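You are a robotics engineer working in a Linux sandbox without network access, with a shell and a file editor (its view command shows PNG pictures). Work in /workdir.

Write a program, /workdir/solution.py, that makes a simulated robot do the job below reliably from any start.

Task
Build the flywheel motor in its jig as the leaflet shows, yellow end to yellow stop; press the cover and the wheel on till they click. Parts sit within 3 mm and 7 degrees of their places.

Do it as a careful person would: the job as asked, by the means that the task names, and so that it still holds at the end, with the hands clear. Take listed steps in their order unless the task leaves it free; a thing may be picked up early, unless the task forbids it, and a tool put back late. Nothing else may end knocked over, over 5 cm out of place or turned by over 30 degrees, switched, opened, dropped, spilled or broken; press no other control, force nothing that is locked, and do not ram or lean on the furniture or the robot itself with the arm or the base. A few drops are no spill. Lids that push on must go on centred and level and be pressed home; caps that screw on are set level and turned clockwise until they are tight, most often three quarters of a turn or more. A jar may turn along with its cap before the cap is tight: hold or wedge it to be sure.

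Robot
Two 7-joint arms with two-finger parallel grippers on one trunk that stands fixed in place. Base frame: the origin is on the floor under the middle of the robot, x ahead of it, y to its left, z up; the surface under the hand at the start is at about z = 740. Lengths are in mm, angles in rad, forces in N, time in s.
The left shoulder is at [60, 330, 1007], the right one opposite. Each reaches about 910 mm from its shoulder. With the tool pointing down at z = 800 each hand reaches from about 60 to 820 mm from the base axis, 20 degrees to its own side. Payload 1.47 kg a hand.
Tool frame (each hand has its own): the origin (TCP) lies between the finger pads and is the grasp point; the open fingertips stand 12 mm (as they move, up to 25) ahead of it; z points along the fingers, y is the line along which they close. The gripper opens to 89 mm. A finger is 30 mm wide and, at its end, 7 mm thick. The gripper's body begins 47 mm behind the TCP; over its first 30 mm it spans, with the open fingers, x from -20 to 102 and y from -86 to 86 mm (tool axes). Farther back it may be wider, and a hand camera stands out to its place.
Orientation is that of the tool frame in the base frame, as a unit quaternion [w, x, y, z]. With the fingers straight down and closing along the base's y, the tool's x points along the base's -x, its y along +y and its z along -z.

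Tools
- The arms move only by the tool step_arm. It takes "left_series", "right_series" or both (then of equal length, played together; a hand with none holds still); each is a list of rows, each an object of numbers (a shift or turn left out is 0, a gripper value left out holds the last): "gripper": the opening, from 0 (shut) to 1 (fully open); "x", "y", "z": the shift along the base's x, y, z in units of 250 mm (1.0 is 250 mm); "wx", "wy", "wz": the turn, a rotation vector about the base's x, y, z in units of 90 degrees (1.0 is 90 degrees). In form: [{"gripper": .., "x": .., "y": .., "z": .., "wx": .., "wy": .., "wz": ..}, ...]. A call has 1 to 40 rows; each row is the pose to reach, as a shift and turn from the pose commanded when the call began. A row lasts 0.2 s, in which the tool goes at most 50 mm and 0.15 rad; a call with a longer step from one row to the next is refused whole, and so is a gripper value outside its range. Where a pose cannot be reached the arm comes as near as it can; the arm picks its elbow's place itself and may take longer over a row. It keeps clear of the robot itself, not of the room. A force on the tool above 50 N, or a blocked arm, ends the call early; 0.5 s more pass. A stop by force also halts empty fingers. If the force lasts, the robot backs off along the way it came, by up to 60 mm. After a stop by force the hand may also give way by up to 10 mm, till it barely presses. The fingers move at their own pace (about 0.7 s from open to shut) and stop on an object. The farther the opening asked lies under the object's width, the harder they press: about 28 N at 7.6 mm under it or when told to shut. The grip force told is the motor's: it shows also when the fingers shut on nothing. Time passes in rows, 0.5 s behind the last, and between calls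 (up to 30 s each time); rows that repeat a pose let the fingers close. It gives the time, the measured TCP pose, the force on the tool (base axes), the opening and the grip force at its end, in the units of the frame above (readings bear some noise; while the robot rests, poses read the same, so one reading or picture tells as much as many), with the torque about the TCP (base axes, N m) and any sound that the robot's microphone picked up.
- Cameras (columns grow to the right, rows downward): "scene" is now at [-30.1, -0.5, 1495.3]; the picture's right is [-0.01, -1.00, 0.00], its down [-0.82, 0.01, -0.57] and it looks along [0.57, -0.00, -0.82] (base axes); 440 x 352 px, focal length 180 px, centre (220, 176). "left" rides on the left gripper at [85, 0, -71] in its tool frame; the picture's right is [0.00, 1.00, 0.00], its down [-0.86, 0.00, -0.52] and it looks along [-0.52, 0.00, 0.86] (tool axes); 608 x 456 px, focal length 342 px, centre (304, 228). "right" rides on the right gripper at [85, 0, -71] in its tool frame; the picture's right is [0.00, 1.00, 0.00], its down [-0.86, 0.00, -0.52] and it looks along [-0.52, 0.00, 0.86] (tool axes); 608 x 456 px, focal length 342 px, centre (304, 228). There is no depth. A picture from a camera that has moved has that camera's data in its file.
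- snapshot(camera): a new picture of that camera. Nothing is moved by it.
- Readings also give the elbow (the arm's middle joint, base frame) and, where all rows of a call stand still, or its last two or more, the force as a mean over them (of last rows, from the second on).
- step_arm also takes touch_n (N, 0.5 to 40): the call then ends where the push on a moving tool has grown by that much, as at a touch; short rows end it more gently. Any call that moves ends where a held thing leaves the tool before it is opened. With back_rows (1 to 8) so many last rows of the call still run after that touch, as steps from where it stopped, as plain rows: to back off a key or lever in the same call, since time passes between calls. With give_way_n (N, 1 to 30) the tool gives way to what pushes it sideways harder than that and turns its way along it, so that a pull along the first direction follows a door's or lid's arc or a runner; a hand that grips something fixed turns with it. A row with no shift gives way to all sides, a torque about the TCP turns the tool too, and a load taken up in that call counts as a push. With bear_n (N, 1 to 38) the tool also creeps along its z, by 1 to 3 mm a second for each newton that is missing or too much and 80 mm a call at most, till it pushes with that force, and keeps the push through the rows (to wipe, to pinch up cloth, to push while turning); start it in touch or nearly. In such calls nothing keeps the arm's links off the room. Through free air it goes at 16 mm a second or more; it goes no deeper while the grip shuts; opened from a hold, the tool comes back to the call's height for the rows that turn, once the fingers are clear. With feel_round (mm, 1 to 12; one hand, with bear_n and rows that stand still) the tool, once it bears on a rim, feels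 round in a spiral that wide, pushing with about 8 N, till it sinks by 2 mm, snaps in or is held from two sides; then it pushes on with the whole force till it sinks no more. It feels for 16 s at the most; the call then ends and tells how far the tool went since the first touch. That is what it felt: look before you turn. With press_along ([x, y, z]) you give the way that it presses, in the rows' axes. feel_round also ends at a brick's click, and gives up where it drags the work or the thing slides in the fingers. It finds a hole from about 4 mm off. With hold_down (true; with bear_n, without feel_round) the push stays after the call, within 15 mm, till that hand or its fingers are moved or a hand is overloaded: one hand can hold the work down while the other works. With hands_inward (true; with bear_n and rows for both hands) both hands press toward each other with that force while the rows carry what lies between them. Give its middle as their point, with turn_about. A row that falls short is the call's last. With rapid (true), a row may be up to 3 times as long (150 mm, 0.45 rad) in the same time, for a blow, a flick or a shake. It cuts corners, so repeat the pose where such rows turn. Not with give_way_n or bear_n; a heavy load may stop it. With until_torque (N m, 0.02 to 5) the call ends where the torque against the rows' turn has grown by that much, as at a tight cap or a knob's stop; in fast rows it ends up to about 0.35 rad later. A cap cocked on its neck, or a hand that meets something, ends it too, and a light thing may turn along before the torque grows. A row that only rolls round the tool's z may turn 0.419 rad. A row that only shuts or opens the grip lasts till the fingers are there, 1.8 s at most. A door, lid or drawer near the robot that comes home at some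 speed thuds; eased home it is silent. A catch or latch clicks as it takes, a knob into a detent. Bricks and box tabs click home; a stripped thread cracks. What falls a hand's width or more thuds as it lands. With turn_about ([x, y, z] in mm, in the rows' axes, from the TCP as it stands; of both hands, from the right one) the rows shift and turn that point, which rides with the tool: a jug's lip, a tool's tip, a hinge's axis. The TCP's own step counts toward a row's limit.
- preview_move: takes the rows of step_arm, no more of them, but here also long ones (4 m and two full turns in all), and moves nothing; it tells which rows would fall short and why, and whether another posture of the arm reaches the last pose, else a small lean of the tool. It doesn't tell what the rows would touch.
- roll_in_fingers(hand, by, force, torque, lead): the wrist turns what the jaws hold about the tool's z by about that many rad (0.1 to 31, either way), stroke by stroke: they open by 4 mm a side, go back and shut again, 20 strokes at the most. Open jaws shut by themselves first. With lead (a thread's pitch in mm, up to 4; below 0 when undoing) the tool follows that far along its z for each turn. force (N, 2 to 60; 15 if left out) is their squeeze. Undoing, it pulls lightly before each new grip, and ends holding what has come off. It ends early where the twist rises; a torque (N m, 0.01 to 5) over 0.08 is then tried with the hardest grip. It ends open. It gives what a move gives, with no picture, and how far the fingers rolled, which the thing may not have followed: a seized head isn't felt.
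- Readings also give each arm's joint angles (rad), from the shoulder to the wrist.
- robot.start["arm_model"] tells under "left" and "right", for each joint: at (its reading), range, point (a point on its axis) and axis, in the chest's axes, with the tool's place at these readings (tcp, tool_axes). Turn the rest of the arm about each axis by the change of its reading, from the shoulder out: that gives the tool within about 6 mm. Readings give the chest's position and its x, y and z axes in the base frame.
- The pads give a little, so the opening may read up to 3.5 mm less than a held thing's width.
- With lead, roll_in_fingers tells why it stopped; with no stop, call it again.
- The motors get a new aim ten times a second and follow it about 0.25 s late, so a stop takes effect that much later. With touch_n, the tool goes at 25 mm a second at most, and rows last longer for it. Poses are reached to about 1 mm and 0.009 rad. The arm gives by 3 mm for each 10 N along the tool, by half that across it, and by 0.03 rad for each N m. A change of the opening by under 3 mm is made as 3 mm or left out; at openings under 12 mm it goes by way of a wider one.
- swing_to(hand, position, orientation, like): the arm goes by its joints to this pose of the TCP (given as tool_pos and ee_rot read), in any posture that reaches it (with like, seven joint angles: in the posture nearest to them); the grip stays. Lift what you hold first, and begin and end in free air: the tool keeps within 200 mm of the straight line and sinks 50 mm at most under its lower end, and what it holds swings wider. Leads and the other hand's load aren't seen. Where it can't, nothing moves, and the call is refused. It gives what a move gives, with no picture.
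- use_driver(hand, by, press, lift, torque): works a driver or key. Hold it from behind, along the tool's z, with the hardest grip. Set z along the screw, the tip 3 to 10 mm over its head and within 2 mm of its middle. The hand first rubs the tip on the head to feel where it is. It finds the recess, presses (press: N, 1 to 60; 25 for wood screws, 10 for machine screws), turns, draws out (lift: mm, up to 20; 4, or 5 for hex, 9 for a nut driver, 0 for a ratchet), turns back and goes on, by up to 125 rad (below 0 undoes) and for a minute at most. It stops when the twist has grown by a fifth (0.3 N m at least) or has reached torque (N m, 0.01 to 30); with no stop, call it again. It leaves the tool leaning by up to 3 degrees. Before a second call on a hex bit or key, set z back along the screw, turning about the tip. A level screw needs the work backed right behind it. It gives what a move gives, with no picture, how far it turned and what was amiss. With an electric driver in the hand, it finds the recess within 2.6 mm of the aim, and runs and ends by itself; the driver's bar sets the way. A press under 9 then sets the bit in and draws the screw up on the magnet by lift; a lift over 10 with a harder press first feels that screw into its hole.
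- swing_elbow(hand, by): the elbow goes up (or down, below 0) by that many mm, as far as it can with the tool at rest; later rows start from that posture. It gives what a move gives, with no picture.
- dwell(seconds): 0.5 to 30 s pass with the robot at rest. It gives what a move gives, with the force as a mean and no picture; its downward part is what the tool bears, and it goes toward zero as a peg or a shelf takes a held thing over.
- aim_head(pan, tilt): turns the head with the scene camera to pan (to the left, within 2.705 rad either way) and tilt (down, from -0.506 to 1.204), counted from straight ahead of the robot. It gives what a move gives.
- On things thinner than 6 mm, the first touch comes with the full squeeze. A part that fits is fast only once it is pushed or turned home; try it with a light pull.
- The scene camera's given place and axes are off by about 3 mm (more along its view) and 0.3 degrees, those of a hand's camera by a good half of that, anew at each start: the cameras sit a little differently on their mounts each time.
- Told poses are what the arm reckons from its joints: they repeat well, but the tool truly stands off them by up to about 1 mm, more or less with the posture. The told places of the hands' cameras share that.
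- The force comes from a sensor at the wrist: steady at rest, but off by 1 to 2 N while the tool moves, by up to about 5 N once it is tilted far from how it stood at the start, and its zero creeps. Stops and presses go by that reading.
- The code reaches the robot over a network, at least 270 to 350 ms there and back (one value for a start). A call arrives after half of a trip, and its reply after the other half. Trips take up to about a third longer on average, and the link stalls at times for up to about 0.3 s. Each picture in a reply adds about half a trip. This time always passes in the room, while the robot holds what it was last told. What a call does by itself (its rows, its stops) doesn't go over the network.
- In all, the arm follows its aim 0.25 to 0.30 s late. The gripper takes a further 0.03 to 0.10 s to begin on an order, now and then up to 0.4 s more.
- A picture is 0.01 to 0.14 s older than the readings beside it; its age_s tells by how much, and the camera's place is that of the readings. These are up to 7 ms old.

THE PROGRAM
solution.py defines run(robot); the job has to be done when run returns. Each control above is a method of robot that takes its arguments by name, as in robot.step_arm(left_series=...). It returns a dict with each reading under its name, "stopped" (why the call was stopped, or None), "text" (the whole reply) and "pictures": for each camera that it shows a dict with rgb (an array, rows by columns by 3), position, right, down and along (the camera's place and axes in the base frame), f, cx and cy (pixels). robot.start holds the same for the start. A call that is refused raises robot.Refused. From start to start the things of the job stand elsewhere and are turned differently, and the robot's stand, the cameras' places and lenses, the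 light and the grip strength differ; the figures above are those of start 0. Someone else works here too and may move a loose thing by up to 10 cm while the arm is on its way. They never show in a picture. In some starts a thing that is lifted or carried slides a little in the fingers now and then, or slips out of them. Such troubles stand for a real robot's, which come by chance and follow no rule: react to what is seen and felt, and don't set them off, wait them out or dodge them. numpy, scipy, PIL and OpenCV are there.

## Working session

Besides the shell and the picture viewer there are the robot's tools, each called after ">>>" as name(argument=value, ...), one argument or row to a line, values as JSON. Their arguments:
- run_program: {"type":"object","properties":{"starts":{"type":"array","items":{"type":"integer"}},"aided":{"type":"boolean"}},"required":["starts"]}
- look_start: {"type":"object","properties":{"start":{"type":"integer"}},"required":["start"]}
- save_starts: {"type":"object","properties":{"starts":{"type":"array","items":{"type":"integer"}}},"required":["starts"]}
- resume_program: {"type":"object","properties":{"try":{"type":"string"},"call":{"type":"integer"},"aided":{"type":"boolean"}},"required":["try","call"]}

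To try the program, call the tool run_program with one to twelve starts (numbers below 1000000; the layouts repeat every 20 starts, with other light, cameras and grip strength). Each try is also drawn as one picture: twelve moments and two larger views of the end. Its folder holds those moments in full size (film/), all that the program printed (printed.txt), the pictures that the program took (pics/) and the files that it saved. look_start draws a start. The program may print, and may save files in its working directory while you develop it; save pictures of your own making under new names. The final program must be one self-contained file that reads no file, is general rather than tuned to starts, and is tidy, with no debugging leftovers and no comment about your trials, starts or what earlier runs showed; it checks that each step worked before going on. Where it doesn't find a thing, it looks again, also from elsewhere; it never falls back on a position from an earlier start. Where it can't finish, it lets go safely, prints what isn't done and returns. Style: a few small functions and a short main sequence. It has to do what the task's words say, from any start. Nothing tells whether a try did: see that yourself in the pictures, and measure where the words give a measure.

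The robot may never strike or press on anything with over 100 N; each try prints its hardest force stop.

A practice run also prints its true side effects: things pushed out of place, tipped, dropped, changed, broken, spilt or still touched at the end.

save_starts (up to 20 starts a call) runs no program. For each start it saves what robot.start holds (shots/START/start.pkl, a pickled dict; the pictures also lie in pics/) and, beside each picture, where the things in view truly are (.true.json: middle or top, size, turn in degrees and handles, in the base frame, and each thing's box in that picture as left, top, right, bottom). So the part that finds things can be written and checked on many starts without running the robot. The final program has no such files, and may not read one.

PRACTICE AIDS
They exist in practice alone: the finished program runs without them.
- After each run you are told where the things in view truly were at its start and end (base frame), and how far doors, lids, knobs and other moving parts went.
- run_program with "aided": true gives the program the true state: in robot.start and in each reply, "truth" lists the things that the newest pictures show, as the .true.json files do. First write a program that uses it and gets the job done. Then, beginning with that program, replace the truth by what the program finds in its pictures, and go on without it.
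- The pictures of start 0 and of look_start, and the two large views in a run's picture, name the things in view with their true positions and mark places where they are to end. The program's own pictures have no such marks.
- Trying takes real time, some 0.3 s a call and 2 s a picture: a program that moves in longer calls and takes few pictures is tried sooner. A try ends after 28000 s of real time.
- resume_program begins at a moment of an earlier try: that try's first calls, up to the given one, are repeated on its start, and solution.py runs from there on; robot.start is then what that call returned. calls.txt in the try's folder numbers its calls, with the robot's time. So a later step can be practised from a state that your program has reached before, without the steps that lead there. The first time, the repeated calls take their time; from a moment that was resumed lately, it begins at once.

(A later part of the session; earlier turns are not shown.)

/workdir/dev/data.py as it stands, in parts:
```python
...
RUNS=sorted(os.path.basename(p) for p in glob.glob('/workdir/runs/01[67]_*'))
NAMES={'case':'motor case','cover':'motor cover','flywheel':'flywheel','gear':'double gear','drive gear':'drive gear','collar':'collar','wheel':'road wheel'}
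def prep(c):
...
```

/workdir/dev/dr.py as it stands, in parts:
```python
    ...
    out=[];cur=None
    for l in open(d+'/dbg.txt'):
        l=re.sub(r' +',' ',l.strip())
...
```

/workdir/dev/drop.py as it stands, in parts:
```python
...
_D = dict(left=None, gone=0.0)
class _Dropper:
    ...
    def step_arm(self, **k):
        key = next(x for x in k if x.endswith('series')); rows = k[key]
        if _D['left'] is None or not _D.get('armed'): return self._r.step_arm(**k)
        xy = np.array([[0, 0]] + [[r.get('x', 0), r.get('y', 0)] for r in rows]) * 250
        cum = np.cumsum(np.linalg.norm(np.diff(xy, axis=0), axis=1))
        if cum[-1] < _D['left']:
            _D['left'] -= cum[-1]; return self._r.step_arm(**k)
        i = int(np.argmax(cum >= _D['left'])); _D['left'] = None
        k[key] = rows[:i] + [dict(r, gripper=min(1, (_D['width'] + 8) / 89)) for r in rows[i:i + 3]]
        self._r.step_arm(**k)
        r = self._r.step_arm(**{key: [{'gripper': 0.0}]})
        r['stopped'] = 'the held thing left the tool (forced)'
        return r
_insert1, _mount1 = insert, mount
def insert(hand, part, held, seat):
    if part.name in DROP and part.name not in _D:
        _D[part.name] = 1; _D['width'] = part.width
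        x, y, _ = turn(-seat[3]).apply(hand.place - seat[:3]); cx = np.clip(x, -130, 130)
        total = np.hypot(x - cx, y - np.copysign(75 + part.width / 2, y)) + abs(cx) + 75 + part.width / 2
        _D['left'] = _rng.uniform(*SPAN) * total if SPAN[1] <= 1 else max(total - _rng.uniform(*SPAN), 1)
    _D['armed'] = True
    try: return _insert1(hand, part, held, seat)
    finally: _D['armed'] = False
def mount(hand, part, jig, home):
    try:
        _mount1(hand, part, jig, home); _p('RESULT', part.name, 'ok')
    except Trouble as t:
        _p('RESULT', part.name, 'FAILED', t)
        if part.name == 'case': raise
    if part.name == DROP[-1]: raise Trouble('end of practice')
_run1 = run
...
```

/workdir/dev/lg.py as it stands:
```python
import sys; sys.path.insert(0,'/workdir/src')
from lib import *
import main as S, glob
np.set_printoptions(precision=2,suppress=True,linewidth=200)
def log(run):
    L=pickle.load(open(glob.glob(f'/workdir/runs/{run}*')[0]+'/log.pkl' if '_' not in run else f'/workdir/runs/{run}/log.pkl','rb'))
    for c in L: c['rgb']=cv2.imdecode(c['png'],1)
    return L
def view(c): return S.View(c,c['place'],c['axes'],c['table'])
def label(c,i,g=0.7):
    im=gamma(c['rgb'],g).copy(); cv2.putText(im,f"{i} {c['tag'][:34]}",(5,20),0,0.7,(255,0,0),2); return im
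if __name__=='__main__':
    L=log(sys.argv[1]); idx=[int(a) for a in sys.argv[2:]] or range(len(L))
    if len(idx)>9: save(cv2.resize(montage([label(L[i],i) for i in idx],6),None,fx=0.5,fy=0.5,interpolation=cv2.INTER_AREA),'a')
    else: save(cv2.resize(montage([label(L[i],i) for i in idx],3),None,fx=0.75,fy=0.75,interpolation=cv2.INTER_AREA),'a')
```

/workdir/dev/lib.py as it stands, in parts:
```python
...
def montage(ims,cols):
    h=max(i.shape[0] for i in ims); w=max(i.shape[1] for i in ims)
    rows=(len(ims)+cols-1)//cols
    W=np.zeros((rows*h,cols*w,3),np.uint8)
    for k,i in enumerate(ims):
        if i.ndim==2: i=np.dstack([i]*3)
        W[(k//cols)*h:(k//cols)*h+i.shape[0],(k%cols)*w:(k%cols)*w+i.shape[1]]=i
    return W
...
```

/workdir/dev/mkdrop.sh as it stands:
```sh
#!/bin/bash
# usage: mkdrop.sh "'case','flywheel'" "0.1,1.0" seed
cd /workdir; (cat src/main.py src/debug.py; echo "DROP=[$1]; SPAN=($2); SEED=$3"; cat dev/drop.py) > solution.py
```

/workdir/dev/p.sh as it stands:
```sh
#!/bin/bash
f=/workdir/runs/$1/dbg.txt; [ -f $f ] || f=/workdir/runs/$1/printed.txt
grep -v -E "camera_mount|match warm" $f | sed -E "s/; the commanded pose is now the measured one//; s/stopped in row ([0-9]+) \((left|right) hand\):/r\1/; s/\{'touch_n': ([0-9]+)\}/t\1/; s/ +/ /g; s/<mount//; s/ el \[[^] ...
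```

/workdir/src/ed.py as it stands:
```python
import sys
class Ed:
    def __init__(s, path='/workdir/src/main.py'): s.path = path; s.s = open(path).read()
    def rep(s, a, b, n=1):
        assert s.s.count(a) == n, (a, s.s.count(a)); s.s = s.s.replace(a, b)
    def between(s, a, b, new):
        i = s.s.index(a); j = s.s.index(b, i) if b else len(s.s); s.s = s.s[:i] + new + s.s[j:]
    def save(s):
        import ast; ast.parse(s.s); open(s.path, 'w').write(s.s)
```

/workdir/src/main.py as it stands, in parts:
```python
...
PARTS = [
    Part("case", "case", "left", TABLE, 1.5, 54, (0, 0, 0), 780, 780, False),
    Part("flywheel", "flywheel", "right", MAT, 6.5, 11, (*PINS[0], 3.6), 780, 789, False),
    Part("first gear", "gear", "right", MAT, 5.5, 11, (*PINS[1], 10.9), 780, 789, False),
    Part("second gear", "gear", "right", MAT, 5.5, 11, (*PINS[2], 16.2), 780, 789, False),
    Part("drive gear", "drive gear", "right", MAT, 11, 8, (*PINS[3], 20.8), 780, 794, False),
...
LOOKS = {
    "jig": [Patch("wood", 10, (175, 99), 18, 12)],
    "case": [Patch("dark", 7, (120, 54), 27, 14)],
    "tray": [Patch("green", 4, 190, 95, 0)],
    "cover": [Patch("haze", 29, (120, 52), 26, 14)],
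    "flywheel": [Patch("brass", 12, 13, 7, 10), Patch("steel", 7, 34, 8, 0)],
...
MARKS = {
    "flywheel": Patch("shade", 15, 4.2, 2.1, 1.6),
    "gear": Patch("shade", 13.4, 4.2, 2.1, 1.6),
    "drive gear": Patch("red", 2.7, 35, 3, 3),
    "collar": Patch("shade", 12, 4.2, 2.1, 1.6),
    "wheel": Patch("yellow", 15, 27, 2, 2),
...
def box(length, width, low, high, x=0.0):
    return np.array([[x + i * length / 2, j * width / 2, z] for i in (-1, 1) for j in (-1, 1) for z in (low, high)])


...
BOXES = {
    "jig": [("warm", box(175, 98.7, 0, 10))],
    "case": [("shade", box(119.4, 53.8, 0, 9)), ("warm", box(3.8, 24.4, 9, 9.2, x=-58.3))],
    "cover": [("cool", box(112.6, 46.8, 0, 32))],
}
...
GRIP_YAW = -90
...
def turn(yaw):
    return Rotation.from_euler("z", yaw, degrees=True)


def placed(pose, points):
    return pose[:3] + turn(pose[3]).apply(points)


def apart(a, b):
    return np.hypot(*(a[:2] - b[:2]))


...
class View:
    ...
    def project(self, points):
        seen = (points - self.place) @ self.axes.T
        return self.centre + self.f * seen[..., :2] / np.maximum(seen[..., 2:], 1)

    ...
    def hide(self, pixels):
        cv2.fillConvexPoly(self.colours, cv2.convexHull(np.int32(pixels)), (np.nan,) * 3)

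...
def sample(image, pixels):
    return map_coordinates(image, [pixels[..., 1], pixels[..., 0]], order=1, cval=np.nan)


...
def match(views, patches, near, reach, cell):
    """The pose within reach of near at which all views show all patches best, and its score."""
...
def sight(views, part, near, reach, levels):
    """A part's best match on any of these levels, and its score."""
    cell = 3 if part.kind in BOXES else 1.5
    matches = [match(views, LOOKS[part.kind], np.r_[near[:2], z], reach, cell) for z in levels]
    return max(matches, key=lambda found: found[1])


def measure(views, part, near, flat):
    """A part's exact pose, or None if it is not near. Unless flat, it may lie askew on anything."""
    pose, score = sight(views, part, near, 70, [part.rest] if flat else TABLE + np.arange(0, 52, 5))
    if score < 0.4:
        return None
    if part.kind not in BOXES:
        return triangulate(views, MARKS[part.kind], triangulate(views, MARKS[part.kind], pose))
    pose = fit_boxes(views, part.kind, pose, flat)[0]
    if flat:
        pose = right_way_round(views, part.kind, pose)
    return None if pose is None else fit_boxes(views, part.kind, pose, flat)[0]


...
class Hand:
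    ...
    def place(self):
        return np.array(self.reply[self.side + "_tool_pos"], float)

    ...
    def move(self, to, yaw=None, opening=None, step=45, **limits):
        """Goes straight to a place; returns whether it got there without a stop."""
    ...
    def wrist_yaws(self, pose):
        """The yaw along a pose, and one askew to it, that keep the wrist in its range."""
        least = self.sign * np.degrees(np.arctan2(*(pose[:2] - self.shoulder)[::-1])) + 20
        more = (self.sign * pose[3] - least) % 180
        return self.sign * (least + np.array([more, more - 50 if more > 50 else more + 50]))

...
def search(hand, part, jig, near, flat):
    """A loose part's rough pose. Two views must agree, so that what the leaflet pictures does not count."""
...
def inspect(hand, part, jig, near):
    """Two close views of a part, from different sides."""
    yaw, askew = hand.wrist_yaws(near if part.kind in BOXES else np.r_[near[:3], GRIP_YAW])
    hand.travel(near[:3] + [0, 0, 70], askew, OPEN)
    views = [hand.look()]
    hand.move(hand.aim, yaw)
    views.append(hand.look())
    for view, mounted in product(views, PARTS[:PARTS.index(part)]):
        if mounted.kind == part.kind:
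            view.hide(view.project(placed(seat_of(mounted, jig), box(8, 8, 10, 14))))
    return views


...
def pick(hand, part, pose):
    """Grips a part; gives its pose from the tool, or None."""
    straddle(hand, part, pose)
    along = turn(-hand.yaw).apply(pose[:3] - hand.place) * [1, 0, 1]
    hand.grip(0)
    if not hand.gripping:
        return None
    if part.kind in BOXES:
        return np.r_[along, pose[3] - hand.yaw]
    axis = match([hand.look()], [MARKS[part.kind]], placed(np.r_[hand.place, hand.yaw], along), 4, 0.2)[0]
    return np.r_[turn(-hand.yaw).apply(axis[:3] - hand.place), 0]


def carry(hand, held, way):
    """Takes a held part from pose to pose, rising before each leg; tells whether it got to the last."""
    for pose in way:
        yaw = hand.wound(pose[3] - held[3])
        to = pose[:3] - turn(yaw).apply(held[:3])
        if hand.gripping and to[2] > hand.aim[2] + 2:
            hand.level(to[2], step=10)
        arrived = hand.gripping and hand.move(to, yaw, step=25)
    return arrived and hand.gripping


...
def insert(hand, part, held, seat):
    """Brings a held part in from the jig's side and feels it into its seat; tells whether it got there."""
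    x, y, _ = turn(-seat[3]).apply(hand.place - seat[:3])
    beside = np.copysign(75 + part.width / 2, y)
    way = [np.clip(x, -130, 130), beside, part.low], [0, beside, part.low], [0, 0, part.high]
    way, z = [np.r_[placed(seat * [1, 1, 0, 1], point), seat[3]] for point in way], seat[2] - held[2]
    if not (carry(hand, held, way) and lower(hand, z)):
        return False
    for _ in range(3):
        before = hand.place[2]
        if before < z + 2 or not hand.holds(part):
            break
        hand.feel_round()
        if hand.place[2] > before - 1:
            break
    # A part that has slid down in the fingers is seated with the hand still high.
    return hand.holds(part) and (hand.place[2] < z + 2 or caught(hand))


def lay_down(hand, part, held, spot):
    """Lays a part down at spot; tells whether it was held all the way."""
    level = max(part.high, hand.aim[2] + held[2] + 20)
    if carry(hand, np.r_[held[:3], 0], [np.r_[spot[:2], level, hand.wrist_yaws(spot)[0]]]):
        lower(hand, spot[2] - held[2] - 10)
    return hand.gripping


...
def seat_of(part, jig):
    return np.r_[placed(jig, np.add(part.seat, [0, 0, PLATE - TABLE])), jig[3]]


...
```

```bash
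cd /workdir; g() { dev/p.sh $1 | awk "/$2/,/$3/" | grep -E "$4" | sed -E 's/:inspect<locate//; s/<locate//; s/ yaw (-?[0-9]+)\.[0-9]/ y\1/' | cut -c1-${6:-140} | head -$5; echo; }; g 028_start165 "\(for" RESULT_X "STOP|RESULT|reach" 6 220; g 028_start164 "lay_down flywheel True" "RESULT first" "STOP|RESULT|reach|FEEL|caught |insert |lay_down " 14 200;  g 028_start162 "RESULT case" "RESULT flywheel" "STOP|RESULT|reach|FEEL|caught |insert |lay_down |TRUE" 50 | uniq -f3 | tail -32
```

```text
 69 l case:carry<insert<insert to [651.9 239.7 804.2] y97 err [-8.6 22.3 0.2] F [-0.3, -0.1, 0.1] op 0.0/22 STOP the held thing left the tool (forced) 
 108 l case:level<lower<lay_down to [583.4 414.7 748.9] y145 err [ 0.4 0.5 15.5] F [0.2, -0.4, 0.6] op 54.0/27 t4 STOP r30 touch 
 156 l case:level<lower<insert to [549.8 110.2 768.3] y90 err [ 0.3 -0.5 5.6] F [0.5, -0.1, 0.4] op 54.0/28 t4 STOP r24 touch 
RESULT case ok
 202 r flywheel:carry<insert<insert to [631. 143.7 811.3] y-89 err [ -1.1 -29.5 -0.4] F [-0.2, -0.1, 0.1] op 0.0/22 STOP the held thing left the tool (forced) 
 204 r flywheel:level<travel<inspec to [629.9 114.2 850. ] y-89 err [-1.8 -0.7 -9.9] F [0.0, 0.3, -0.4] op 0.0/22 ['right hand out of reach, approached as far as the arm can: row 1 (row 1: the arm is stretched; short by 

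 lay_down flywheel True
 334 r flywheel:level<carry<insert to [ 672.5 -216.5 811.4] y-90 err [0.4 0.1 0.2] F [-0.1, 0.1, -1.4] op 10.1/28 
 337 r flywheel:carry<insert<insert to [680.7 -85.6 811.4] y-89 err [-0.1 0.2 -0.2] F [-0.2, -0.2, -1.4] op 10.1/27 
 340 r flywheel:carry<insert<insert to [680.5 44.4 811.4] y-89 err [-1.9 -1.3 -0.5] F [0.0, -0.2, -1.4] op 10.1/28 
 341 r flywheel:level<carry<insert to [680.5 44.4 820.4] y-89 err [-0.7 -2.7 0. ] F [-0.3, -0.2, -1.4] op 10.1/28 
 342 r flywheel:carry<insert<insert to [600. 44.3 820.4] y-89 err [56.3 0.5 -0.2] F [0.0, -0.3, -1.4] op 10.1/28 ['right hand out of reach, approached as far as the arm can: row 2 (row 2: joint 4 at i
 insert flywheel False
 345 r flywheel:carry<lay_down<moun to [ 672.5 -216.7 840.2] y-89 err [-13.8 250.5 0.4] F [-0.2, -0.2, -1.4] op 10.1/28 ['right hand out of reach, approached as far as the arm can: row 1 (row 1: joint
 lay_down flywheel True
 348 r flywheel:travel<search<locat to [ 654.1 -197.6 1000. ] y-89 err [ 5.8 230.8 -158.3] F [-0.1, -0.3, -0.8] op 88.3/0 ['right hand out of reach, approached as far as the arm can: row 1 (row 1: joi
 350 r flywheel:travel<search<locat to [ 654.1 -197.6 1000. ] y-89 err [ 7.4 223.3 -151.6] F [-0.1, -0.4, -0.7] op 88.7/0 ['right hand out of reach, approached as far as the arm can: row 1 (row 1: joi
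 351 r flywheel:travel<search<locat to [ 654.1 -197.6 1000. ] y-89 err [ 9.1 215.1 -145.3] F [-0.3, -0.4, -0.8] op 88.7/0 ['right hand out of reach, approached as far as the arm can: row 1 (row 1: joi
RESULT flywheel FAILED the right arm was stopped on its way
 352 r first gear:travel<survey<mou to [600.2 21.2 850. ] y-89 err [61.8 -2.7 4.7] F [-0.2, -0.5, -0.8] op 88.3/0 ['right hand out of reach, approached as far as the arm can: row 1 (row 1: joint 4 at 

RESULT case ok
 look 14 flywheel:survey<mount TRUE [ 440 -279 751] foot 744 yaw -71 tilt 0
 look 19 flywheel:pick<mount TRUE [ 440 -279 752] foot 744 yaw -71 tilt 0
 204 r flywheel:level<carry<insert to [ 440.3 -279.3 811.8] y-90 err [ 0.5 -0.4 -0.2] F [-0.2, -0.1, -0.3] op 10.3/28 
 206 r flywheel:carry<insert<insert to [ 419.4 -185.6 811.8] y-90 err [-0.3 -0.2 -0.2] F [-0.3, -0.2, -0.4] op 10.3/28 
 209 r flywheel:carry<insert<insert to [419.6 -55.6 811.8] y-90 err [-0.3 0.1 -0.7] F [-0.2, -0.3, 0.4] op 0.0/23 STOP the held thing left t
 insert flywheel False
 look 20 flywheel TRUE [ 420 -119 747] foot 740 yaw -63 tilt 0
 look 24 flywheel:pick<mount TRUE [ 421 -119 748] foot 740 yaw -66 tilt 0
 246 r flywheel:level<lower<lay_dow to [ 440.2 -279.4 760.8] y-90 err [-0. -0.7 15.7] F [-0.2, -0.3, 0.6] op 10.3/28 t4 STOP r30 touch 
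 lay_down flywheel True
 look 25 flywheel:search TRUE [ 440 -280 751] foot 744 yaw -66 tilt 0
 280 r flywheel:level<carry<insert to [ 440. -279.9 811.3] y-90 err [0.6 0.1 0. ] F [-0.2, 0.3, -0.3] op 10.3/28 
 282 r flywheel:carry<insert<insert to [ 419.3 -185.7 811.3] y-90 err [ 0.5 0.3 -0.6] F [-0.2, -0.2, 0.1] op 10.3/28 
 284 r flywheel:carry<insert<insert to [419.5 -55.7 811.3] y-90 err [-0.1 0.2 -0.4] F [-0.3, -0.2, -0.5] op 10.3/28 
 286 r flywheel:level<carry<insert to [419.5 -55.7 820.3] y-90 err [ 0.6 0.1 -0.3] F [-0.1, 0.2, -0.2] op 10.3/28 
 288 r flywheel:carry<insert<insert to [500. -55.8 820.3] y-90 err [-0.2 0.7 -0.5] F [0.0, 0.0, -0.2] op 10.3/28 
 294 r flywheel:level<lower<insert to [500. -55.8 779.9] y-90 err [0.8 0.2 5.8] F [0.1, 0.1, 0.7] op 10.3/28 t4 STOP r26 touch 
 insert flywheel True
```

```bash
cd /workdir; g() { dev/p.sh $1 | awk "/$2/,/$3/" | grep -E "$4" | sed -E 's/:inspect<locate//; s/<locate//; s/ yaw (-?[0-9]+)\.[0-9]/ y\1/; s/r3 it sank.*the com/sank/; s/the right tool went since the first touch//' | cut -c1-${6:-140} | head -$5; echo; }; g 028_start162 "RESULT flywheel" "RESULT first" "STOP|RESULT|reach|FEEL|caught |insert [a-z ]* [TF]|lay_down [a-z ]*[TF]|measure|pick f|grip<" 34;  g 028_start177 "RESULT case" "RESULT first" "STOP|RESULT|reach|FEEL|caught |insert [a-z ]* [TF]|lay_down [a-z ]*[TF]|measure|pick f|grip<" 30
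```

```text
RESULT flywheel ok
 measure first gear [ 461.07 -335.02 744.16 -90. ]
 329 r first gear:grip<pick to [ 461.1 -335. 774.8] y-90 err [-0.2 -0.1 0.6] F [-0.1, -0.2, 0.8] op 10.6/28 
 pick first gear [ -0.25 0.05 -31.04 0. ]
 341 r first gear:carry<insert<inse to [503. -78.9 820. ] y-90 err [ 0.4 -0.4 -0.1] F [-0.3, 0.0, 0.2] op 0.0/23 STOP the held thing left th
 insert first gear False
 lay_down first gear False
 measure first gear [500.51 -55.59 758.38 -90. ]
 measure first gear [501.02 -55.23 761.31 -90. ]
 366 r first gear:grip<pick to [501. -55.2 792. ] y-90 err [-0.5 0.8 1.3] F [-3.0, -0.5, 4.0] op 4.2/25 
 pick first gear [ 3.75 0.52 -30.49 0. ]
 377 r first gear:level<lower<lay_d to [ 460.6 -331.3 759.6] y-90 err [-0.3 1. 35.9] F [-0.3, 0.6, 1.1] op 4.2/26 t4 STOP r18 touch 
 lay_down first gear True
 378 r first gear:grip<release<moun to [ 460.6 -331.3 795.5] y-90 err [-0.3 0.8 0. ] F [-0.2, 0.0, 0.2] op 14.8/0 
 measure first gear [ 376.29 -302.49 743.67 -90. ]
 408 r first gear:grip<pick to [ 376.3 -302.5 774.4] y-90 err [ 0. -0.6 0.6] F [-0.4, -0.2, 0.5] op 10.6/28 
 pick first gear [ -0.29 0.08 -31.23 0. ]
 insert first gear False
 438 r first gear:level<lower<lay_d to [ 376.2 -302.8 759.9] y-90 err [ 0.1 -0.4 15.1] F [-0.4, 0.0, 0.4] op 10.6/28 t4 STOP r31 touch 
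 lay_down first gear True
 440 r first gear:grip<release<moun to [ 376.2 -302.8 775. ] y-90 err [ 0.1 -0.3 0. ] F [-0.5, 0.1, 0.4] op 22.0/0 
 measure first gear [ 376.15 -302.62 744.07 -90. ]
 468 r first gear:grip<pick to [ 376.2 -302.6 774.8] y-90 err [ 0.3 -0.1 0.5] F [-0.6, -0.2, 0.9] op 10.6/28 
 pick first gear [ 0.09 -0.09 -31.03 0. ]
 insert first gear False
 498 r first gear:level<lower<lay_d to [ 376.2 -302.5 760.1] y-90 err [-0.1 0.1 15. ] F [-0.5, -0.2, 0.4] op 10.6/28 t4 STOP r30 touch 
 lay_down first gear True
 500 r first gear:grip<release<moun to [ 376.2 -302.5 775.1] y-90 err [-0. 0.1 0. ] F [-0.5, -0.3, 0.6] op 22.0/0 
 measure first gear [ 376.01 -302.58 743.66 -90. ]
 529 r first gear:grip<pick to [ 376. -302.6 774.3] y-90 err [ 0.6 -0.1 0.1] F [-0.7, -0.1, 0.9] op 10.6/28 
 pick first gear [ 0.26 0.12 -30.54 0. ]
 insert first gear False
 559 r first gear:level<lower<lay_d to [ 375.9 -302.3 759.2] y-90 err [ 0.7 0.2 14.9] F [-0.6, -0.1, 0.4] op 10.6/28 t4 STOP r31 touch 
 lay_down first gear True

RESULT case ok
 measure flywheel [ 595.96 -267.48 744.68 -90. ]
 188 r flywheel:grip<pick to [ 596. -267.5 776.4] y-90 err [0.5 0.2 0. ] F [0.4, 0.3, 0.2] op 10.8/28 
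 pick flywheel [ 0.08 -0. -31.62 0. ]
 195 r flywheel:carry<insert<insert to [ 630.6 -135.9 811.6] y-90 err [0.2 0.1 0.1] F [0.1, 0.2, 0.0] op 0.0/23 STOP the held thing left the
 insert flywheel False
 lay_down flywheel False
 measure flywheel [ 624.14 -156.91 739.49 -90. ]
 measure flywheel [ 624.05 -156.48 740.18 -90. ]
 219 r flywheel:grip<pick to [ 624.1 -156.5 771.9] y-90 err [-0.1 0.4 -0.2] F [0.0, 0.2, 0.2] op 10.1/28 
 pick flywheel [ 0.34 0.05 -31.52 0. ]
 232 r flywheel:level<lower<lay_dow to [ 595.9 -267.1 761.2] y-90 err [-0.1 0.2 14.4] F [0.3, 0.1, 0.2] op 10.1/27 t4 STOP r31 touch 
 lay_down flywheel True
 233 r flywheel:grip<release to [ 595.9 -267.1 775.6] y-90 err [-0.1 0.3 0. ] F [0.2, 0.1, 0.1] op 20.3/0 
 measure flywheel [ 596.14 -267.07 744.55 -90. ]
 264 r flywheel:grip<pick to [ 596.1 -267.1 776.2] y-90 err [-0. -0.3 -0. ] F [0.3, 0.3, 0.4] op 10.1/28 
 pick flywheel [ -0.35 0.08 -31.65 0. ]
 281 r flywheel:level<lower<insert to [550.1 -6.2 780.3] y-90 err [ 0.6 -0.4 5.6] F [0.4, 0.3, 0.3] op 10.1/27 t4 STOP r26 touch 
 insert flywheel True
 283 r flywheel:grip<release to [550.1 -6.2 785.9] y-90 err [ 0.4 -0.3 0. ] F [0.2, 0.3, 0.3] op 20.3/0 
RESULT flywheel ok
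 measure first gear [ 612.44 -295.91 743.81 -90. ]
 measure first gear [ 612.19 -295.68 744.22 -90. ]
 324 r first gear:grip<pick to [ 612.2 -295.7 774.9] y-90 err [-0.1 -0. 0.4] F [0.1, 0.6, 0.2] op 10.8/28 
 pick first gear [ -0.14 0.12 -30.88 0. ]
 337 r first gear:carry<insert<inse to [553. -28.8 819.9] y-90 err [ 0.4 -0.4 0. ] F [0.3, 0.2, 0.1] op 0.0/22 STOP the held thing left the 
 insert first gear False
 lay_down first gear False
 measure first gear [550.23 -5.62 758.19 -90. ]
 measure first gear [550.27 -5.87 757.71 -90. ]
```

```bash
cd /workdir/src; python3 - <<'EOF'
from ed import Ed
e = Ed()
e.rep('''    for view, mounted in product(views, PARTS[:PARTS.index(part)]):
        if mounted.kind == part.kind:
            view.hide(view.project(placed(seat_of(mounted, jig), box(8, 8, 10, 14))))
''', '''    for view, mounted in product(views, PARTS[:PARTS.index(part)]):
        if part.kind == "gear" and mounted.kind in MARKS:
            view.hide(view.project(placed(seat_of(mounted, jig), box(8, 8, 10, 15))))
''')
e.rep('''    """Two close views of a part, from different sides."""''', '''    """Two close views of a part from different sides, without the mounted parts that look like it."""''')
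e.rep('''    if not hand.gripping:
        return None
    if part.kind in BOXES:''', '''    if hand.opening < (1 if part.kind == "case" else part.width - 3):  # The case may be lifted by its pins.
        return None
    if part.kind in BOXES:''')
e.rep('''    for pose in way:
        yaw =''', '''    for pose, step in way:
        yaw =''')
e.rep('hand.move(to, yaw, step=25)', 'hand.move(to, yaw, step=step)')
e.between('    x, y, _ = turn(-seat[3])', '    if not (carry(', '''    way, z = approach(part, hand.place, seat), seat[2] - held[2]
''')
e.rep('''def insert(hand, part, held, seat):
    """Brings a held part in from the jig's side and feels it into its seat; tells whether it got there."""''', '''def approach(part, start, seat):
    """The way to over a seat: low and along the jig's nearer side, then high and slowly across."""
    (x, y, _), (_, robot_y, _) = turn(-seat[3]).apply([start - seat[:3], -seat[:3]])
    beside = np.copysign(75 + part.width / 2, y if abs(x) < 130 else robot_y)
    legs = (np.clip(x, -130, 130), beside, part.low, 25), (0, beside, part.low, 25), (0, 0, part.high, 8)
    return [(np.r_[placed(seat, [x, y, 0])[:2], z, seat[3]], step) for x, y, z, step in legs]


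def insert(hand, part, held, seat):
    """Brings a held part over its seat and feels it in; tells whether it got there."""''')
e.rep('[np.r_[spot[:2], level, hand.wrist_yaws(spot)[0]]])', '[(np.r_[spot[:2], level, hand.wrist_yaws(spot)[0]], 20)])')
e.rep('''    """Takes a held part from pose to pose, rising before each leg; tells whether it got to the last."""''', '''    """Takes a held part along legs (pose, step), rising before each; tells whether it got to the end."""''')
e.save()
s=open('/workdir/dev/drop.py').read()
i=s.index("        x, y, _ = turn"); j=s.index("        _D['left'] = _rng")
s=s[:i]+"        total = np.linalg.norm(np.diff([hand.place[:2]] + [p[:2] for p, _ in approach(part, hand.place, seat)], axis=0), axis=1).sum()\n"+s[j:]
s=s.replace("for r in rows[i:i + 3]]","for r in (rows + rows[-1:] * 2)[i:i + 2]]")
open('/workdir/dev/drop.py','w').write(s)
EOF
cd ../dev; cat data.py | head -50; cat > t40.py <<'EOF'
import sys; sys.path.insert(0,'/workdir/src')
from lg import *
NAME={'case': 'motor case', 'cover': 'motor cover', 'first gear': 'double gear', 'second gear': 'double gear', 'wheel': 'road wheel'}
P={p.name:p for p in S.PARTS}
import re,collections
res=collections.defaultdict(list)
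for d in sorted(glob.glob('/workdir/runs/02[78]_*')):
    r=d.split('/')[-1]; L=log(r)
    m=re.search(r'fit_boxes jig \[([^]]*)\]',open(d+'/dbg.txt').read()); jig=np.array(m[1].split(),float); jig[3]=-90
    txt=open(d+'/dbg.txt').read().split('\n'); lost=set(); on=False
    for l in txt:
        if 'lay_down' in l and l.strip().endswith('False'): on=True
        if l.strip().startswith('pick') or 'RESULT' in l: on=False
        m=re.match(r'\s*look (\d+) .*inspect',l)
        if m and on: lost.add(int(m[1]))
    idx=sorted(lost)
    for a,b in zip(idx[::2],idx[1::2]):
        part=P[L[a]['tag'].split(':')[0]]; views=[view(L[a]),view(L[b])]
        for v in views:
            v.hide(S.FINGER_PIXELS); v.hide([608,0]+S.FINGER_PIXELS*[-1,1])
            for o in S.PARTS[:S.PARTS.index(part)]:
                if part.kind=='gear' and o.kind in S.MARKS: v.hide(v.project(S.placed(S.seat_of(o,jig),S.box(8,8,10,15))))
        pose,score=S.sight(views,part,L[b]['tool'],70,740+np.arange(0,52,5))
        T=[t for t in L[a]['truth']+L[b]['truth'] if t['name']==NAME.get(part.name,part.name)]
        t=min(T,key=lambda t:S.apart(np.array(t['centre']),pose)) if T else None
        dist=S.apart(np.array(t['centre']),pose) if t else 999
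        res[part.kind].append((score,dist<12,t['tilt'] if t else -1,r[-3:],a))
for k,v in res.items():
    print(k,'TRUE flat',' '.join('%.2f'%s for s,ok,tilt,*_ in sorted(v) if ok and tilt<5)[:50],'| tilted',' '.join('%.2f/%d'%(s,tilt) for s,ok,tilt,*_ in sorted(v) if ok and tilt>=5),'| FALSE',' '.join('%.2f(%s#%d)'%(s,r,a) for s,ok,tilt,r,a in sorted(v) if not ok))
EOF
python3 t40.py
```

```text
from lg import *
import os
def things(c):
    T=c['truth'] or []; return T['things'] if isinstance(T,dict) else T
RUNS=sorted(os.path.basename(p) for p in glob.glob('/workdir/runs/01[67]_*'))
NAMES={'case':'motor case','cover':'motor cover','flywheel':'flywheel','gear':'double gear','drive gear':'drive gear','collar':'collar','wheel':'road wheel'}
def prep(c):
    v=view(c); v.hide(S.FINGER_PIXELS); v.hide([608,0]+S.FINGER_PIXELS*[-1,1]); return v
def alltruth(L):
    T={}
    for c in L:
        for t in things(c): T.setdefault(t['name'],{})[tuple(t['centre'])]=t
    return {k:list(v.values()) for k,v in T.items()}
def overlay(c,v,kind,pose,s=2,g=0.7,tint=None):
    im=c['rgb'] if tint is None else np.dstack([np.uint8(np.clip(128+np.nan_to_num(v.tint(tint[0]))*tint[1],0,255))]*3)
    im=gamma(cv2.resize(im,None,fx=s,fy=s,interpolation=cv2.INTER_CUBIC),g)
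    for t,b in S.BOXES[kind]:
        h=cv2.convexHull(np.float32(v.project(S.placed(pose,b))))
        cv2.polylines(im,[np.round(((h+0.5)*s-0.5)*16).astype(np.int32)],True,(255,0,0),1,cv2.LINE_AA,4)
    return im
case TRUE flat 0.52 0.61 0.62 0.64 0.68 0.68 0.68 0.72 0.72 0.73  | tilted 0.47/13 0.53/13 | FALSE 0.52(177#6)
flywheel TRUE flat 0.84 0.86 0.87 0.87 0.87 0.88 0.88 0.88 0.88 0.88  | tilted 0.74/18 0.75/17 0.83/17 0.86/18 0.87/17 0.87/17 | FALSE 
gear TRUE flat 0.72 0.80 0.80 0.83 0.83 0.84 0.84 0.84 0.85 0.85  | tilted 0.60/21 0.65/19 0.68/17 0.71/21 0.75/19 0.77/17 | FALSE 0.41(177#38) 0.42(177#40) 0.51(162#36) 0.53(162#38)
drive gear TRUE flat 0.73 0.76 0.82 0.82 0.83 0.85 0.86 0.86 0.88 0.88  | tilted 0.66/122 0.75/21 0.77/19 0.78/21 0.80/19 0.81/122 | FALSE 
collar TRUE flat 0.60 0.63 0.68 0.69 0.69 0.69 0.69 0.70 0.70 0.70  | tilted 0.80/90 0.82/90 | FALSE 0.35(161#80)
cover TRUE flat 0.67 0.67 0.75 0.76 0.77 0.81 0.82 0.84 0.90 0.91  | tilted 0.52/180 0.54/180 0.80/13 0.86/13 | FALSE 0.01(165#118) 0.05(177#119) 0.14(162#169) 0.49(163#99) 0.53(152#101) 0.54(152#99) 0.56(160#105)
wheel TRUE flat 0.83 0.85 0.85 0.86 0.86 0.87 0.87 0.88 0.88 0.88  | tilted 0.77/23 0.78/23 0.82/9 0.84/180 0.84/9 0.85/180 0.85/9 0.86/9 | FALSE 0.18(164#58) 0.18(161#111)
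```

```bash
cd /workdir/dev; cat > t41.py <<'EOF'
import sys; sys.path.insert(0,'/workdir/src')
from lg import *
NAME={'case': 'motor case', 'cover': 'motor cover', 'first gear': 'double gear', 'second gear': 'double gear', 'wheel': 'road wheel'}
P={p.name:p for p in S.PARTS}
import re,collections
res=collections.defaultdict(list)
for d in sorted(glob.glob('/workdir/runs/'+sys.argv[1]+'_*')):
    r=d.split('/')[-1]; L=log(r); seen=set()
    m=re.search(r'fit_boxes jig \[([^]]*)\]',open(d+'/dbg.txt').read()); jig=np.array(m[1].split(),float); jig[3]=-90
    for a in range(len(L)-1):
        name,fn=L[a]['tag'].split(':'); fn=fn.split('<')[0]
        if fn not in('inspect','search') or (name,fn) in seen: continue
        seen.add((name,fn)); part=P[name]; views=[view(L[a]),view(L[a+1])]
        for v in views:
            v.hide(S.FINGER_PIXELS); v.hide([608,0]+S.FINGER_PIXELS*[-1,1])
            if fn=='search': v.hide(v.project(S.placed(jig,S.box(120,54,10,50))))
        T=[t for t in L[a]['truth'] if t['name']==NAME.get(part.name,part.name) and t['foot_top_z'][0]<746]
        if not T: continue
        t=min(T,key=lambda t:S.apart(np.array(t['centre']),L[a]['tool']))
        c=np.array(t['centre'])
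        if fn=='inspect' and S.apart(c,L[a]['tool'])>30: continue
        pose,score=S.sight(views,part,c,10,[part.rest])
        res[part.kind,fn].append((score,r[-3:]))
for k,v in sorted(res.items()): v=sorted(v); print(k,len(v),' '.join('%.2f(%s)'%x for x in v[:5]),'med %.2f'%v[len(v)//2][0])
EOF
python3 t41.py '02[56]'
```

```text
('case', 'inspect') 24 0.57(148) 0.57(133) 0.65(128) 0.65(127) 0.65(138) med 0.74
('case', 'search') 24 -1.69(120) -1.09(133) 0.52(148) 0.62(138) 0.65(125) med 0.78
('collar', 'inspect') 22 0.73(123) 0.75(139) 0.76(132) 0.76(128) 0.77(121) med 0.77
('collar', 'search') 24 0.55(132) 0.64(134) 0.66(137) 0.67(128) 0.69(148) med 0.74
('cover', 'inspect') 24 0.75(138) 0.76(147) 0.76(126) 0.77(125) 0.77(131) med 0.81
('cover', 'search') 24 -1.93(148) -1.92(128) -1.78(130) -0.92(146) -0.85(126) med 0.72
('drive gear', 'inspect') 24 0.83(123) 0.85(139) 0.86(148) 0.87(124) 0.87(132) med 0.89
('drive gear', 'search') 24 0.74(123) 0.78(131) 0.79(139) 0.80(124) 0.81(133) med 0.86
('flywheel', 'inspect') 24 0.75(123) 0.87(148) 0.87(122) 0.88(133) 0.88(134) med 0.89
('flywheel', 'search') 24 0.29(137) 0.38(123) 0.62(148) 0.67(139) 0.72(136) med 0.86
('gear', 'inspect') 44 0.92(123) 0.93(123) 0.93(121) 0.93(147) 0.93(127) med 0.95
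('gear', 'search') 48 0.97(133) 0.98(147) 0.98(123) 0.98(123) 0.99(127) med 1.00
('wheel', 'inspect') 23 0.85(132) 0.86(141) 0.86(127) 0.86(138) 0.86(128) med 0.87
('wheel', 'search') 24 0.65(137) 0.71(138) 0.74(132) 0.75(128) 0.75(141) med 0.79
```

```bash
cd /workdir/dev; cat > t42.py <<'EOF'
import sys; sys.path.insert(0,'/workdir/src')
from lg import *
ims=[]
for r in sys.argv[1:]:
    L=log(r); part=S.PARTS[1]
    idx=[i for i,c in enumerate(L) if c['tag'].startswith('flywheel:search')]
    for a in idx[::2]:
        vs=[view(L[a]),view(L[a+1])]
        t=[t for t in L[a]['truth']+L[a+1]['truth'] if t['name']=='flywheel'][0]; c=np.array(t['centre']); c[2]=744
        print(r,a,np.round(L[a]['table'],2),[['%.2f'%S.match([v],[p],c,3,1)[1] for p in S.LOOKS['flywheel']] for v in vs], [np.round(S.sample(v.colours[...,k],v.project(c+[[12,0,7],[-12,0,7],[0,12,7],[0,-12,7]])).mean(),2) for v in vs for k in range(3)])
        for k,v in enumerate(vs):
            u,w=np.int32(v.project(c+[0,0,7])); im=cv2.copyMakeBorder(L[a+k]['rgb'],50,50,50,50,0)[w+10:w+90,u+10:u+90]
            ims.append(cv2.resize(im,None,fx=2.5,fy=2.5,interpolation=cv2.INTER_CUBIC))
save(montage(ims,6),'a')
EOF
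python3 t42.py 026_start137 025_start123 026_start148 026_start139
```

```text
026_start137 7 [ 0.01 -0.08  5.08] [['0.30', '1.00'], ['0.93', '1.00']] [np.float32(-0.01), np.float32(0.08), np.float32(0.5), np.float32(0.01), np.float32(0.03), np.float32(0.26)]
026_start137 9 [ 0.01 -0.08  5.08] [['0.82', '1.00'], ['0.91', '1.00']] [np.float32(-0.01), np.float32(0.07), np.float32(0.49), np.float32(0.02), np.float32(0.02), np.float32(0.2)]
025_start123 7 [ 0.03 -0.07  5.18] [['0.38', '1.00'], ['0.92', '1.00']] [np.float32(-0.03), np.float32(0.07), np.float32(0.4), np.float32(0.02), np.float32(0.03), np.float32(0.16)]
025_start123 9 [ 0.03 -0.07  5.18] [['0.92', '1.00'], ['0.90', '0.99']] [np.float32(-0.01), np.float32(0.02), np.float32(0.36), np.float32(0.02), np.float32(0.0), np.float32(0.21)]
026_start148 11 [-0.   -0.05  4.88] [['0.63', '1.00'], ['0.94', '1.00']] [np.float32(0.0), np.float32(0.05), np.float32(0.69), np.float32(0.01), np.float32(0.03), np.float32(0.49)]
026_start148 13 [-0.   -0.05  4.88] [['0.70', '1.00'], ['0.91', '0.99']] [np.float32(-0.0), np.float32(0.03), np.float32(0.66), np.float32(0.03), np.float32(0.0), np.float32(0.38)]
026_start139 7 [ 0.03 -0.08  4.89] [['0.68', '1.00'], ['0.94', '1.00']] [np.float32(-0.01), np.float32(0.1), np.float32(0.64), np.float32(0.01), np.float32(0.04), np.float32(0.4)]
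```

View /workdir/view/a.png

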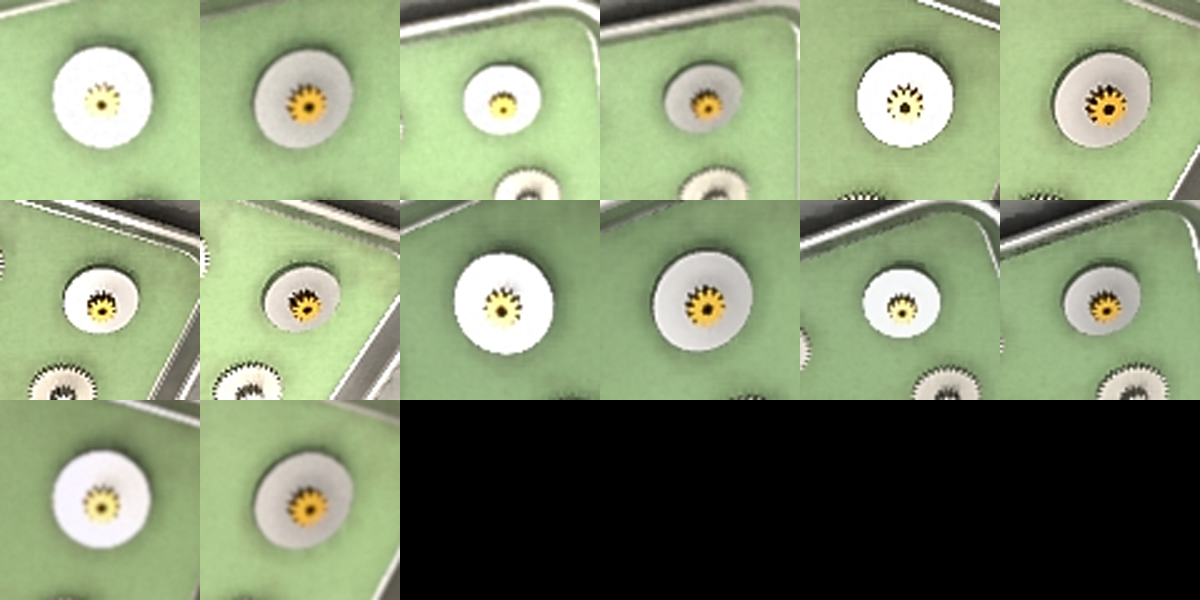

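```bash
cd /workdir/dev; sed -i 's/S.box(8,8,10,15)/S.box(12,12,10,15)/' t40.py; python3 t40.py | grep -E "^gear"; cd ../src; python3 - <<'EOF'
from ed import Ed
e = Ed()
e.rep('box(8, 8, 10, 15)', 'box(12, 12, 10, 15)')
e.rep('for yaw in [0] if np.isscalar', 'for yaw in [GRIP_YAW] if np.isscalar')
e.rep('return np.r_[point - [0, 0, mark.height], GRIP_YAW]', 'return np.r_[point - [0, 0, mark.height], near[3]]')
e.rep('hand.wrist_yaws(near if part.kind in BOXES else np.r_[near[:3], GRIP_YAW])', 'hand.wrist_yaws(near)')
e.rep('''    for _ in range(6):
        if near is None:''', '''    for twist in 0, 0, 45, 45, 90, 90:
        if near is None:''')
e.rep('inspect(hand, part, jig, near), part', 'inspect(hand, part, jig, near + [0, 0, 0, twist]), part')
e.save()
EOF
```

```text
gear TRUE flat 0.72 0.80 0.80 0.83 0.83 0.84 0.84 0.84 0.85 0.85  | tilted 0.60/21 0.65/19 0.67/17 0.71/21 0.75/19 0.77/17 | FALSE 0.27(177#38) 0.29(177#40) 0.32(162#38) 0.37(162#36)
```

```bash
cd /workdir/src; sed -i 's/    if score < 0.4:\n        return None/XX/' main.py; python3 - <<'EOF'
from ed import Ed
e = Ed()
e.rep('    if score < 0.4:\n        return None', '    if score < 0.45:\n        return None')
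e.save()
s=open('/workdir/dev/drop.py').read()
s=s.replace("        if part.name == 'case': raise\n","        if part.name in ('case', 'flywheel'): raise\n")
open('/workdir/dev/drop.py','w').write(s)
EOF
cat > ../dev/dq.sh <<'EOF'
#!/bin/bash
cd /workdir; python3 dev/dr.py $1 | grep -v -E "ok \| [0-9]+ forced #[0-9]+ \[[^]]*\]f7[0-9]+t0 (I7[0-9]+ )+(\. )+P\+ LT S #[0-9]+ \[[^]]*\]f74.t0 I7[0-9]+ \. P\+ insT( pressT)?$" | sed -E 's/FAILED the [a-z ]*/FAILED /; s/(\. ){5,}/..... /g; s/ LT S #[0-9]+ \[[^]]*\]f74.t0 I7[0-9]+ \. P\+ insT/ OK/; s/ forced//' | cut -c1-${2:-240}; python3 dev/dr.py $1 | wc -l
EOF
chmod +x ../dev/dq.sh; cd ..; dev/mkdrop.sh "'case','flywheel','first gear','second gear','drive gear','collar','cover','wheel'" "0.1,1.0" 3
```

```text
(no output)
```

>>> run_program(
  starts=[180,181,182,183,184,185],
  aided=true,
)

```text
start 180: the program ran to its end; ended at 1368 s after 669 calls; force stops 1, the hardest at 50 N; side effects: none; picture: runs/029_start180/film.png
truly, at the start (base frame, mm): motor case middle [421.0, -2.0, 755.0], turned -55.0 degrees; flywheel middle [491.0, -183.0, 751.0], turned -59.0 degrees; double gear middle [525.0, -233.0, 750.0], turned -19.0 degrees; double gear middle [435.0, -220.0, 750.0], turned 21.0 degrees; drive gear middle [553.0, -286.0, 757.0], turned 61.0 degrees; collar middle [462.0, -268.0, 750.0], turned -59.0 degrees; motor cover middle [534.0, 201.0, 756.0], turned 123.0 degrees; road wheel middle [494.0, -317.0, 751.0], turned -59.0 degrees; gear tray middle [495.0, -251.0, 748.0], turned -59.0 degrees
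truly, at the end (base frame, mm): motor case middle [550.0, 10.0, 765.0], turned -90.0 degrees; drive gear middle [550.0, -24.0, 784.0], turned 57.0 degrees; motor cover middle [550.0, 10.0, 769.0], turned -90.0 degrees; road wheel middle [550.0, -24.0, 794.0], turned -58.0 degrees; gear tray middle [494.0, -251.0, 748.0], turned -58.0 degrees
Stopped: end of practice. Not mounted: wheel

start 181: the program ran to its end; ended at 1318 s after 592 calls; force stops 0; side effects: none; picture: runs/029_start181/film.png
truly, at the start (base frame, mm): motor case middle [573.0, 144.0, 755.0], turned 103.0 degrees; flywheel middle [584.0, -246.0, 751.0], turned -94.0 degrees; double gear middle [581.0, -306.0, 750.0], turned -54.0 degrees; double gear middle [516.0, -243.0, 750.0], turned -14.0 degrees; drive gear middle [573.0, -366.0, 757.0], turned 26.0 degrees; collar middle [511.0, -298.0, 750.0], turned -94.0 degrees; motor cover middle [540.0, 279.0, 756.0], turned 8.0 degrees; road wheel middle [507.0, -356.0, 751.0], turned -94.0 degrees; gear tray middle [546.0, -303.0, 748.0], turned -94.0 degrees; leaflet middle [824.0, -5.0, 873.0], turned -96.0 degrees
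truly, at the end (base frame, mm): motor case middle [550.0, -40.0, 765.0], turned -90.0 degrees; flywheel middle [551.0, -6.0, 761.0], turned -104.0 degrees; double gear middle [549.0, -52.0, 772.0], turned -63.0 degrees; double gear middle [553.0, -29.0, 767.0], turned -24.0 degrees; drive gear middle [551.0, -74.0, 784.0], turned -72.0 degrees; motor cover middle [550.0, -40.0, 769.0], turned -90.0 degrees; road wheel middle [551.0, -74.0, 794.0], turned -104.0 degrees
Stopped: end of practice. Not mounted: wheel

start 182: the program ran to its end; ended at 1370 s after 630 calls; force stops 0; side effects: none; picture: runs/029_start182/film.png
truly, at the start (base frame, mm): motor case middle [579.0, 129.0, 755.0], turned 26.0 degrees; flywheel middle [440.0, -279.0, 751.0], turned -71.0 degrees; double gear middle [461.0, -335.0, 750.0], turned -31.0 degrees; double gear middle [376.0, -303.0, 750.0], turned 9.0 degrees; drive gear middle [477.0, -393.0, 757.0], turned 49.0 degrees; collar middle [393.0, -355.0, 750.0], turned -71.0 degrees; motor cover middle [400.0, 77.0, 756.0], turned -21.0 degrees; road wheel middle [413.0, -411.0, 751.0], turned -71.0 degrees; gear tray middle [428.0, -346.0, 748.0], turned -71.0 degrees; leaflet middle [761.0, -206.0, 873.0], turned -104.0 degrees
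truly, at the end (base frame, mm): motor case middle [500.0, -90.0, 765.0], turned -90.0 degrees; flywheel middle [500.0, -56.0, 761.0], turned -65.0 degrees; double gear middle [503.0, -79.0, 767.0], turned -20.0 degrees; double gear middle [498.0, -102.0, 772.0], turned 18.0 degrees; motor cover middle [500.0, -90.0, 769.0], turned -90.0 degrees; road wheel middle [500.0, -124.0, 794.0], turned -164.0 degrees; gear tray middle [429.0, -347.0, 748.0], turned -71.0 degrees
Stopped: end of practice. Not mounted: wheel

start 183: the program ran to its end; ended at 1187 s after 571 calls; force stops 0; side effects: none; picture: runs/029_start183/film.png
truly, at the start (base frame, mm): motor case middle [540.0, 305.0, 755.0], turned 156.0 degrees; flywheel middle [606.0, -159.0, 751.0], turned -109.0 degrees; double gear middle [589.0, -217.0, 750.0], turned -69.0 degrees; double gear middle [541.0, -139.0, 750.0], turned -29.0 degrees; drive gear middle [567.0, -273.0, 757.0], turned 11.0 degrees; collar middle [523.0, -191.0, 750.0], turned -109.0 degrees; motor cover middle [513.0, 154.0, 756.0], turned 64.0 degrees; road wheel middle [505.0, -247.0, 751.0], turned -109.0 degrees; gear tray middle [556.0, -206.0, 748.0], turned -109.0 degrees
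truly, at the end (base frame, mm): motor case middle [601.0, 10.0, 765.0], turned -90.0 degrees; flywheel middle [601.0, 44.0, 761.0], turned -150.0 degrees; double gear middle [599.0, -1.0, 772.0], turned -69.0 degrees; double gear middle [604.0, 21.0, 767.0], turned -27.0 degrees; drive gear middle [601.0, -24.0, 784.0], turned 10.0 degrees; motor cover middle [601.0, 10.0, 769.0], turned -90.0 degrees; road wheel middle [601.0, -24.0, 794.0], turned -108.0 degrees
Stopped: end of practice. Not mounted: wheel

start 184: the program ran to its end; ended at 1239 s after 588 calls; force stops 0; side effects: none; picture: runs/029_start184/film.png
truly, at the start (base frame, mm): motor case middle [594.0, 216.0, 755.0], turned -1.0 degrees; flywheel middle [672.0, -216.0, 751.0], turned -125.0 degrees; double gear middle [639.0, -266.0, 750.0], turned -85.0 degrees; double gear middle [615.0, -178.0, 750.0], turned -45.0 degrees; drive gear middle [602.0, -313.0, 757.0], turned -5.0 degrees; collar middle [583.0, -223.0, 750.0], turned -125.0 degrees; motor cover middle [475.0, 318.0, 756.0], turned -151.0 degrees; road wheel middle [549.0, -271.0, 751.0], turned -125.0 degrees; gear tray middle [610.0, -246.0, 748.0], turned -125.0 degrees
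truly, at the end (base frame, mm): motor case middle [600.0, 10.0, 765.0], turned -90.0 degrees; flywheel middle [601.0, 44.0, 761.0], turned -115.0 degrees; double gear middle [603.0, 21.0, 767.0], turned -158.0 degrees; double gear middle [599.0, -1.0, 772.0], turned -46.0 degrees; drive gear middle [600.0, -24.0, 784.0], turned -65.0 degrees; collar middle [600.0, 44.0, 775.0], turned -112.0 degrees; motor cover middle [429.0, 7.0, 756.0], turned -99.0 degrees; road wheel middle [600.0, -24.0, 794.0], turned 138.0 degrees
Stopped: end of practice. Not mounted: wheel

start 185: the program ran to its end; ended at 1434 s after 693 calls; force stops 0; side effects: none; picture: runs/029_start185/film.png
truly, at the start (base frame, mm): motor case middle [584.0, 415.0, 755.0], turned -34.0 degrees; flywheel middle [598.0, -64.0, 751.0], turned -95.0 degrees; double gear middle [594.0, -124.0, 750.0], turned -55.0 degrees; double gear middle [530.0, -59.0, 750.0], turned -15.0 degrees; drive gear middle [586.0, -183.0, 757.0], turned 25.0 degrees; collar middle [524.0, -114.0, 750.0], turned -95.0 degrees; motor cover middle [429.0, 248.0, 756.0], turned 143.0 degrees; road wheel middle [519.0, -173.0, 751.0], turned -95.0 degrees; gear tray middle [559.0, -120.0, 748.0], turned -95.0 degrees; leaflet middle [811.0, 99.0, 873.0], turned -99.0 degrees
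truly, at the end (base frame, mm): motor case middle [550.0, 110.0, 765.0], turned -90.0 degrees; collar middle [546.0, -111.0, 750.0], turned 176.0 degrees; motor cover middle [550.0, 110.0, 769.0], turned -90.0 degrees; road wheel middle [550.0, 76.0, 794.0], turned 171.0 degrees
Stopped: end of practice. Not mounted: wheel
```

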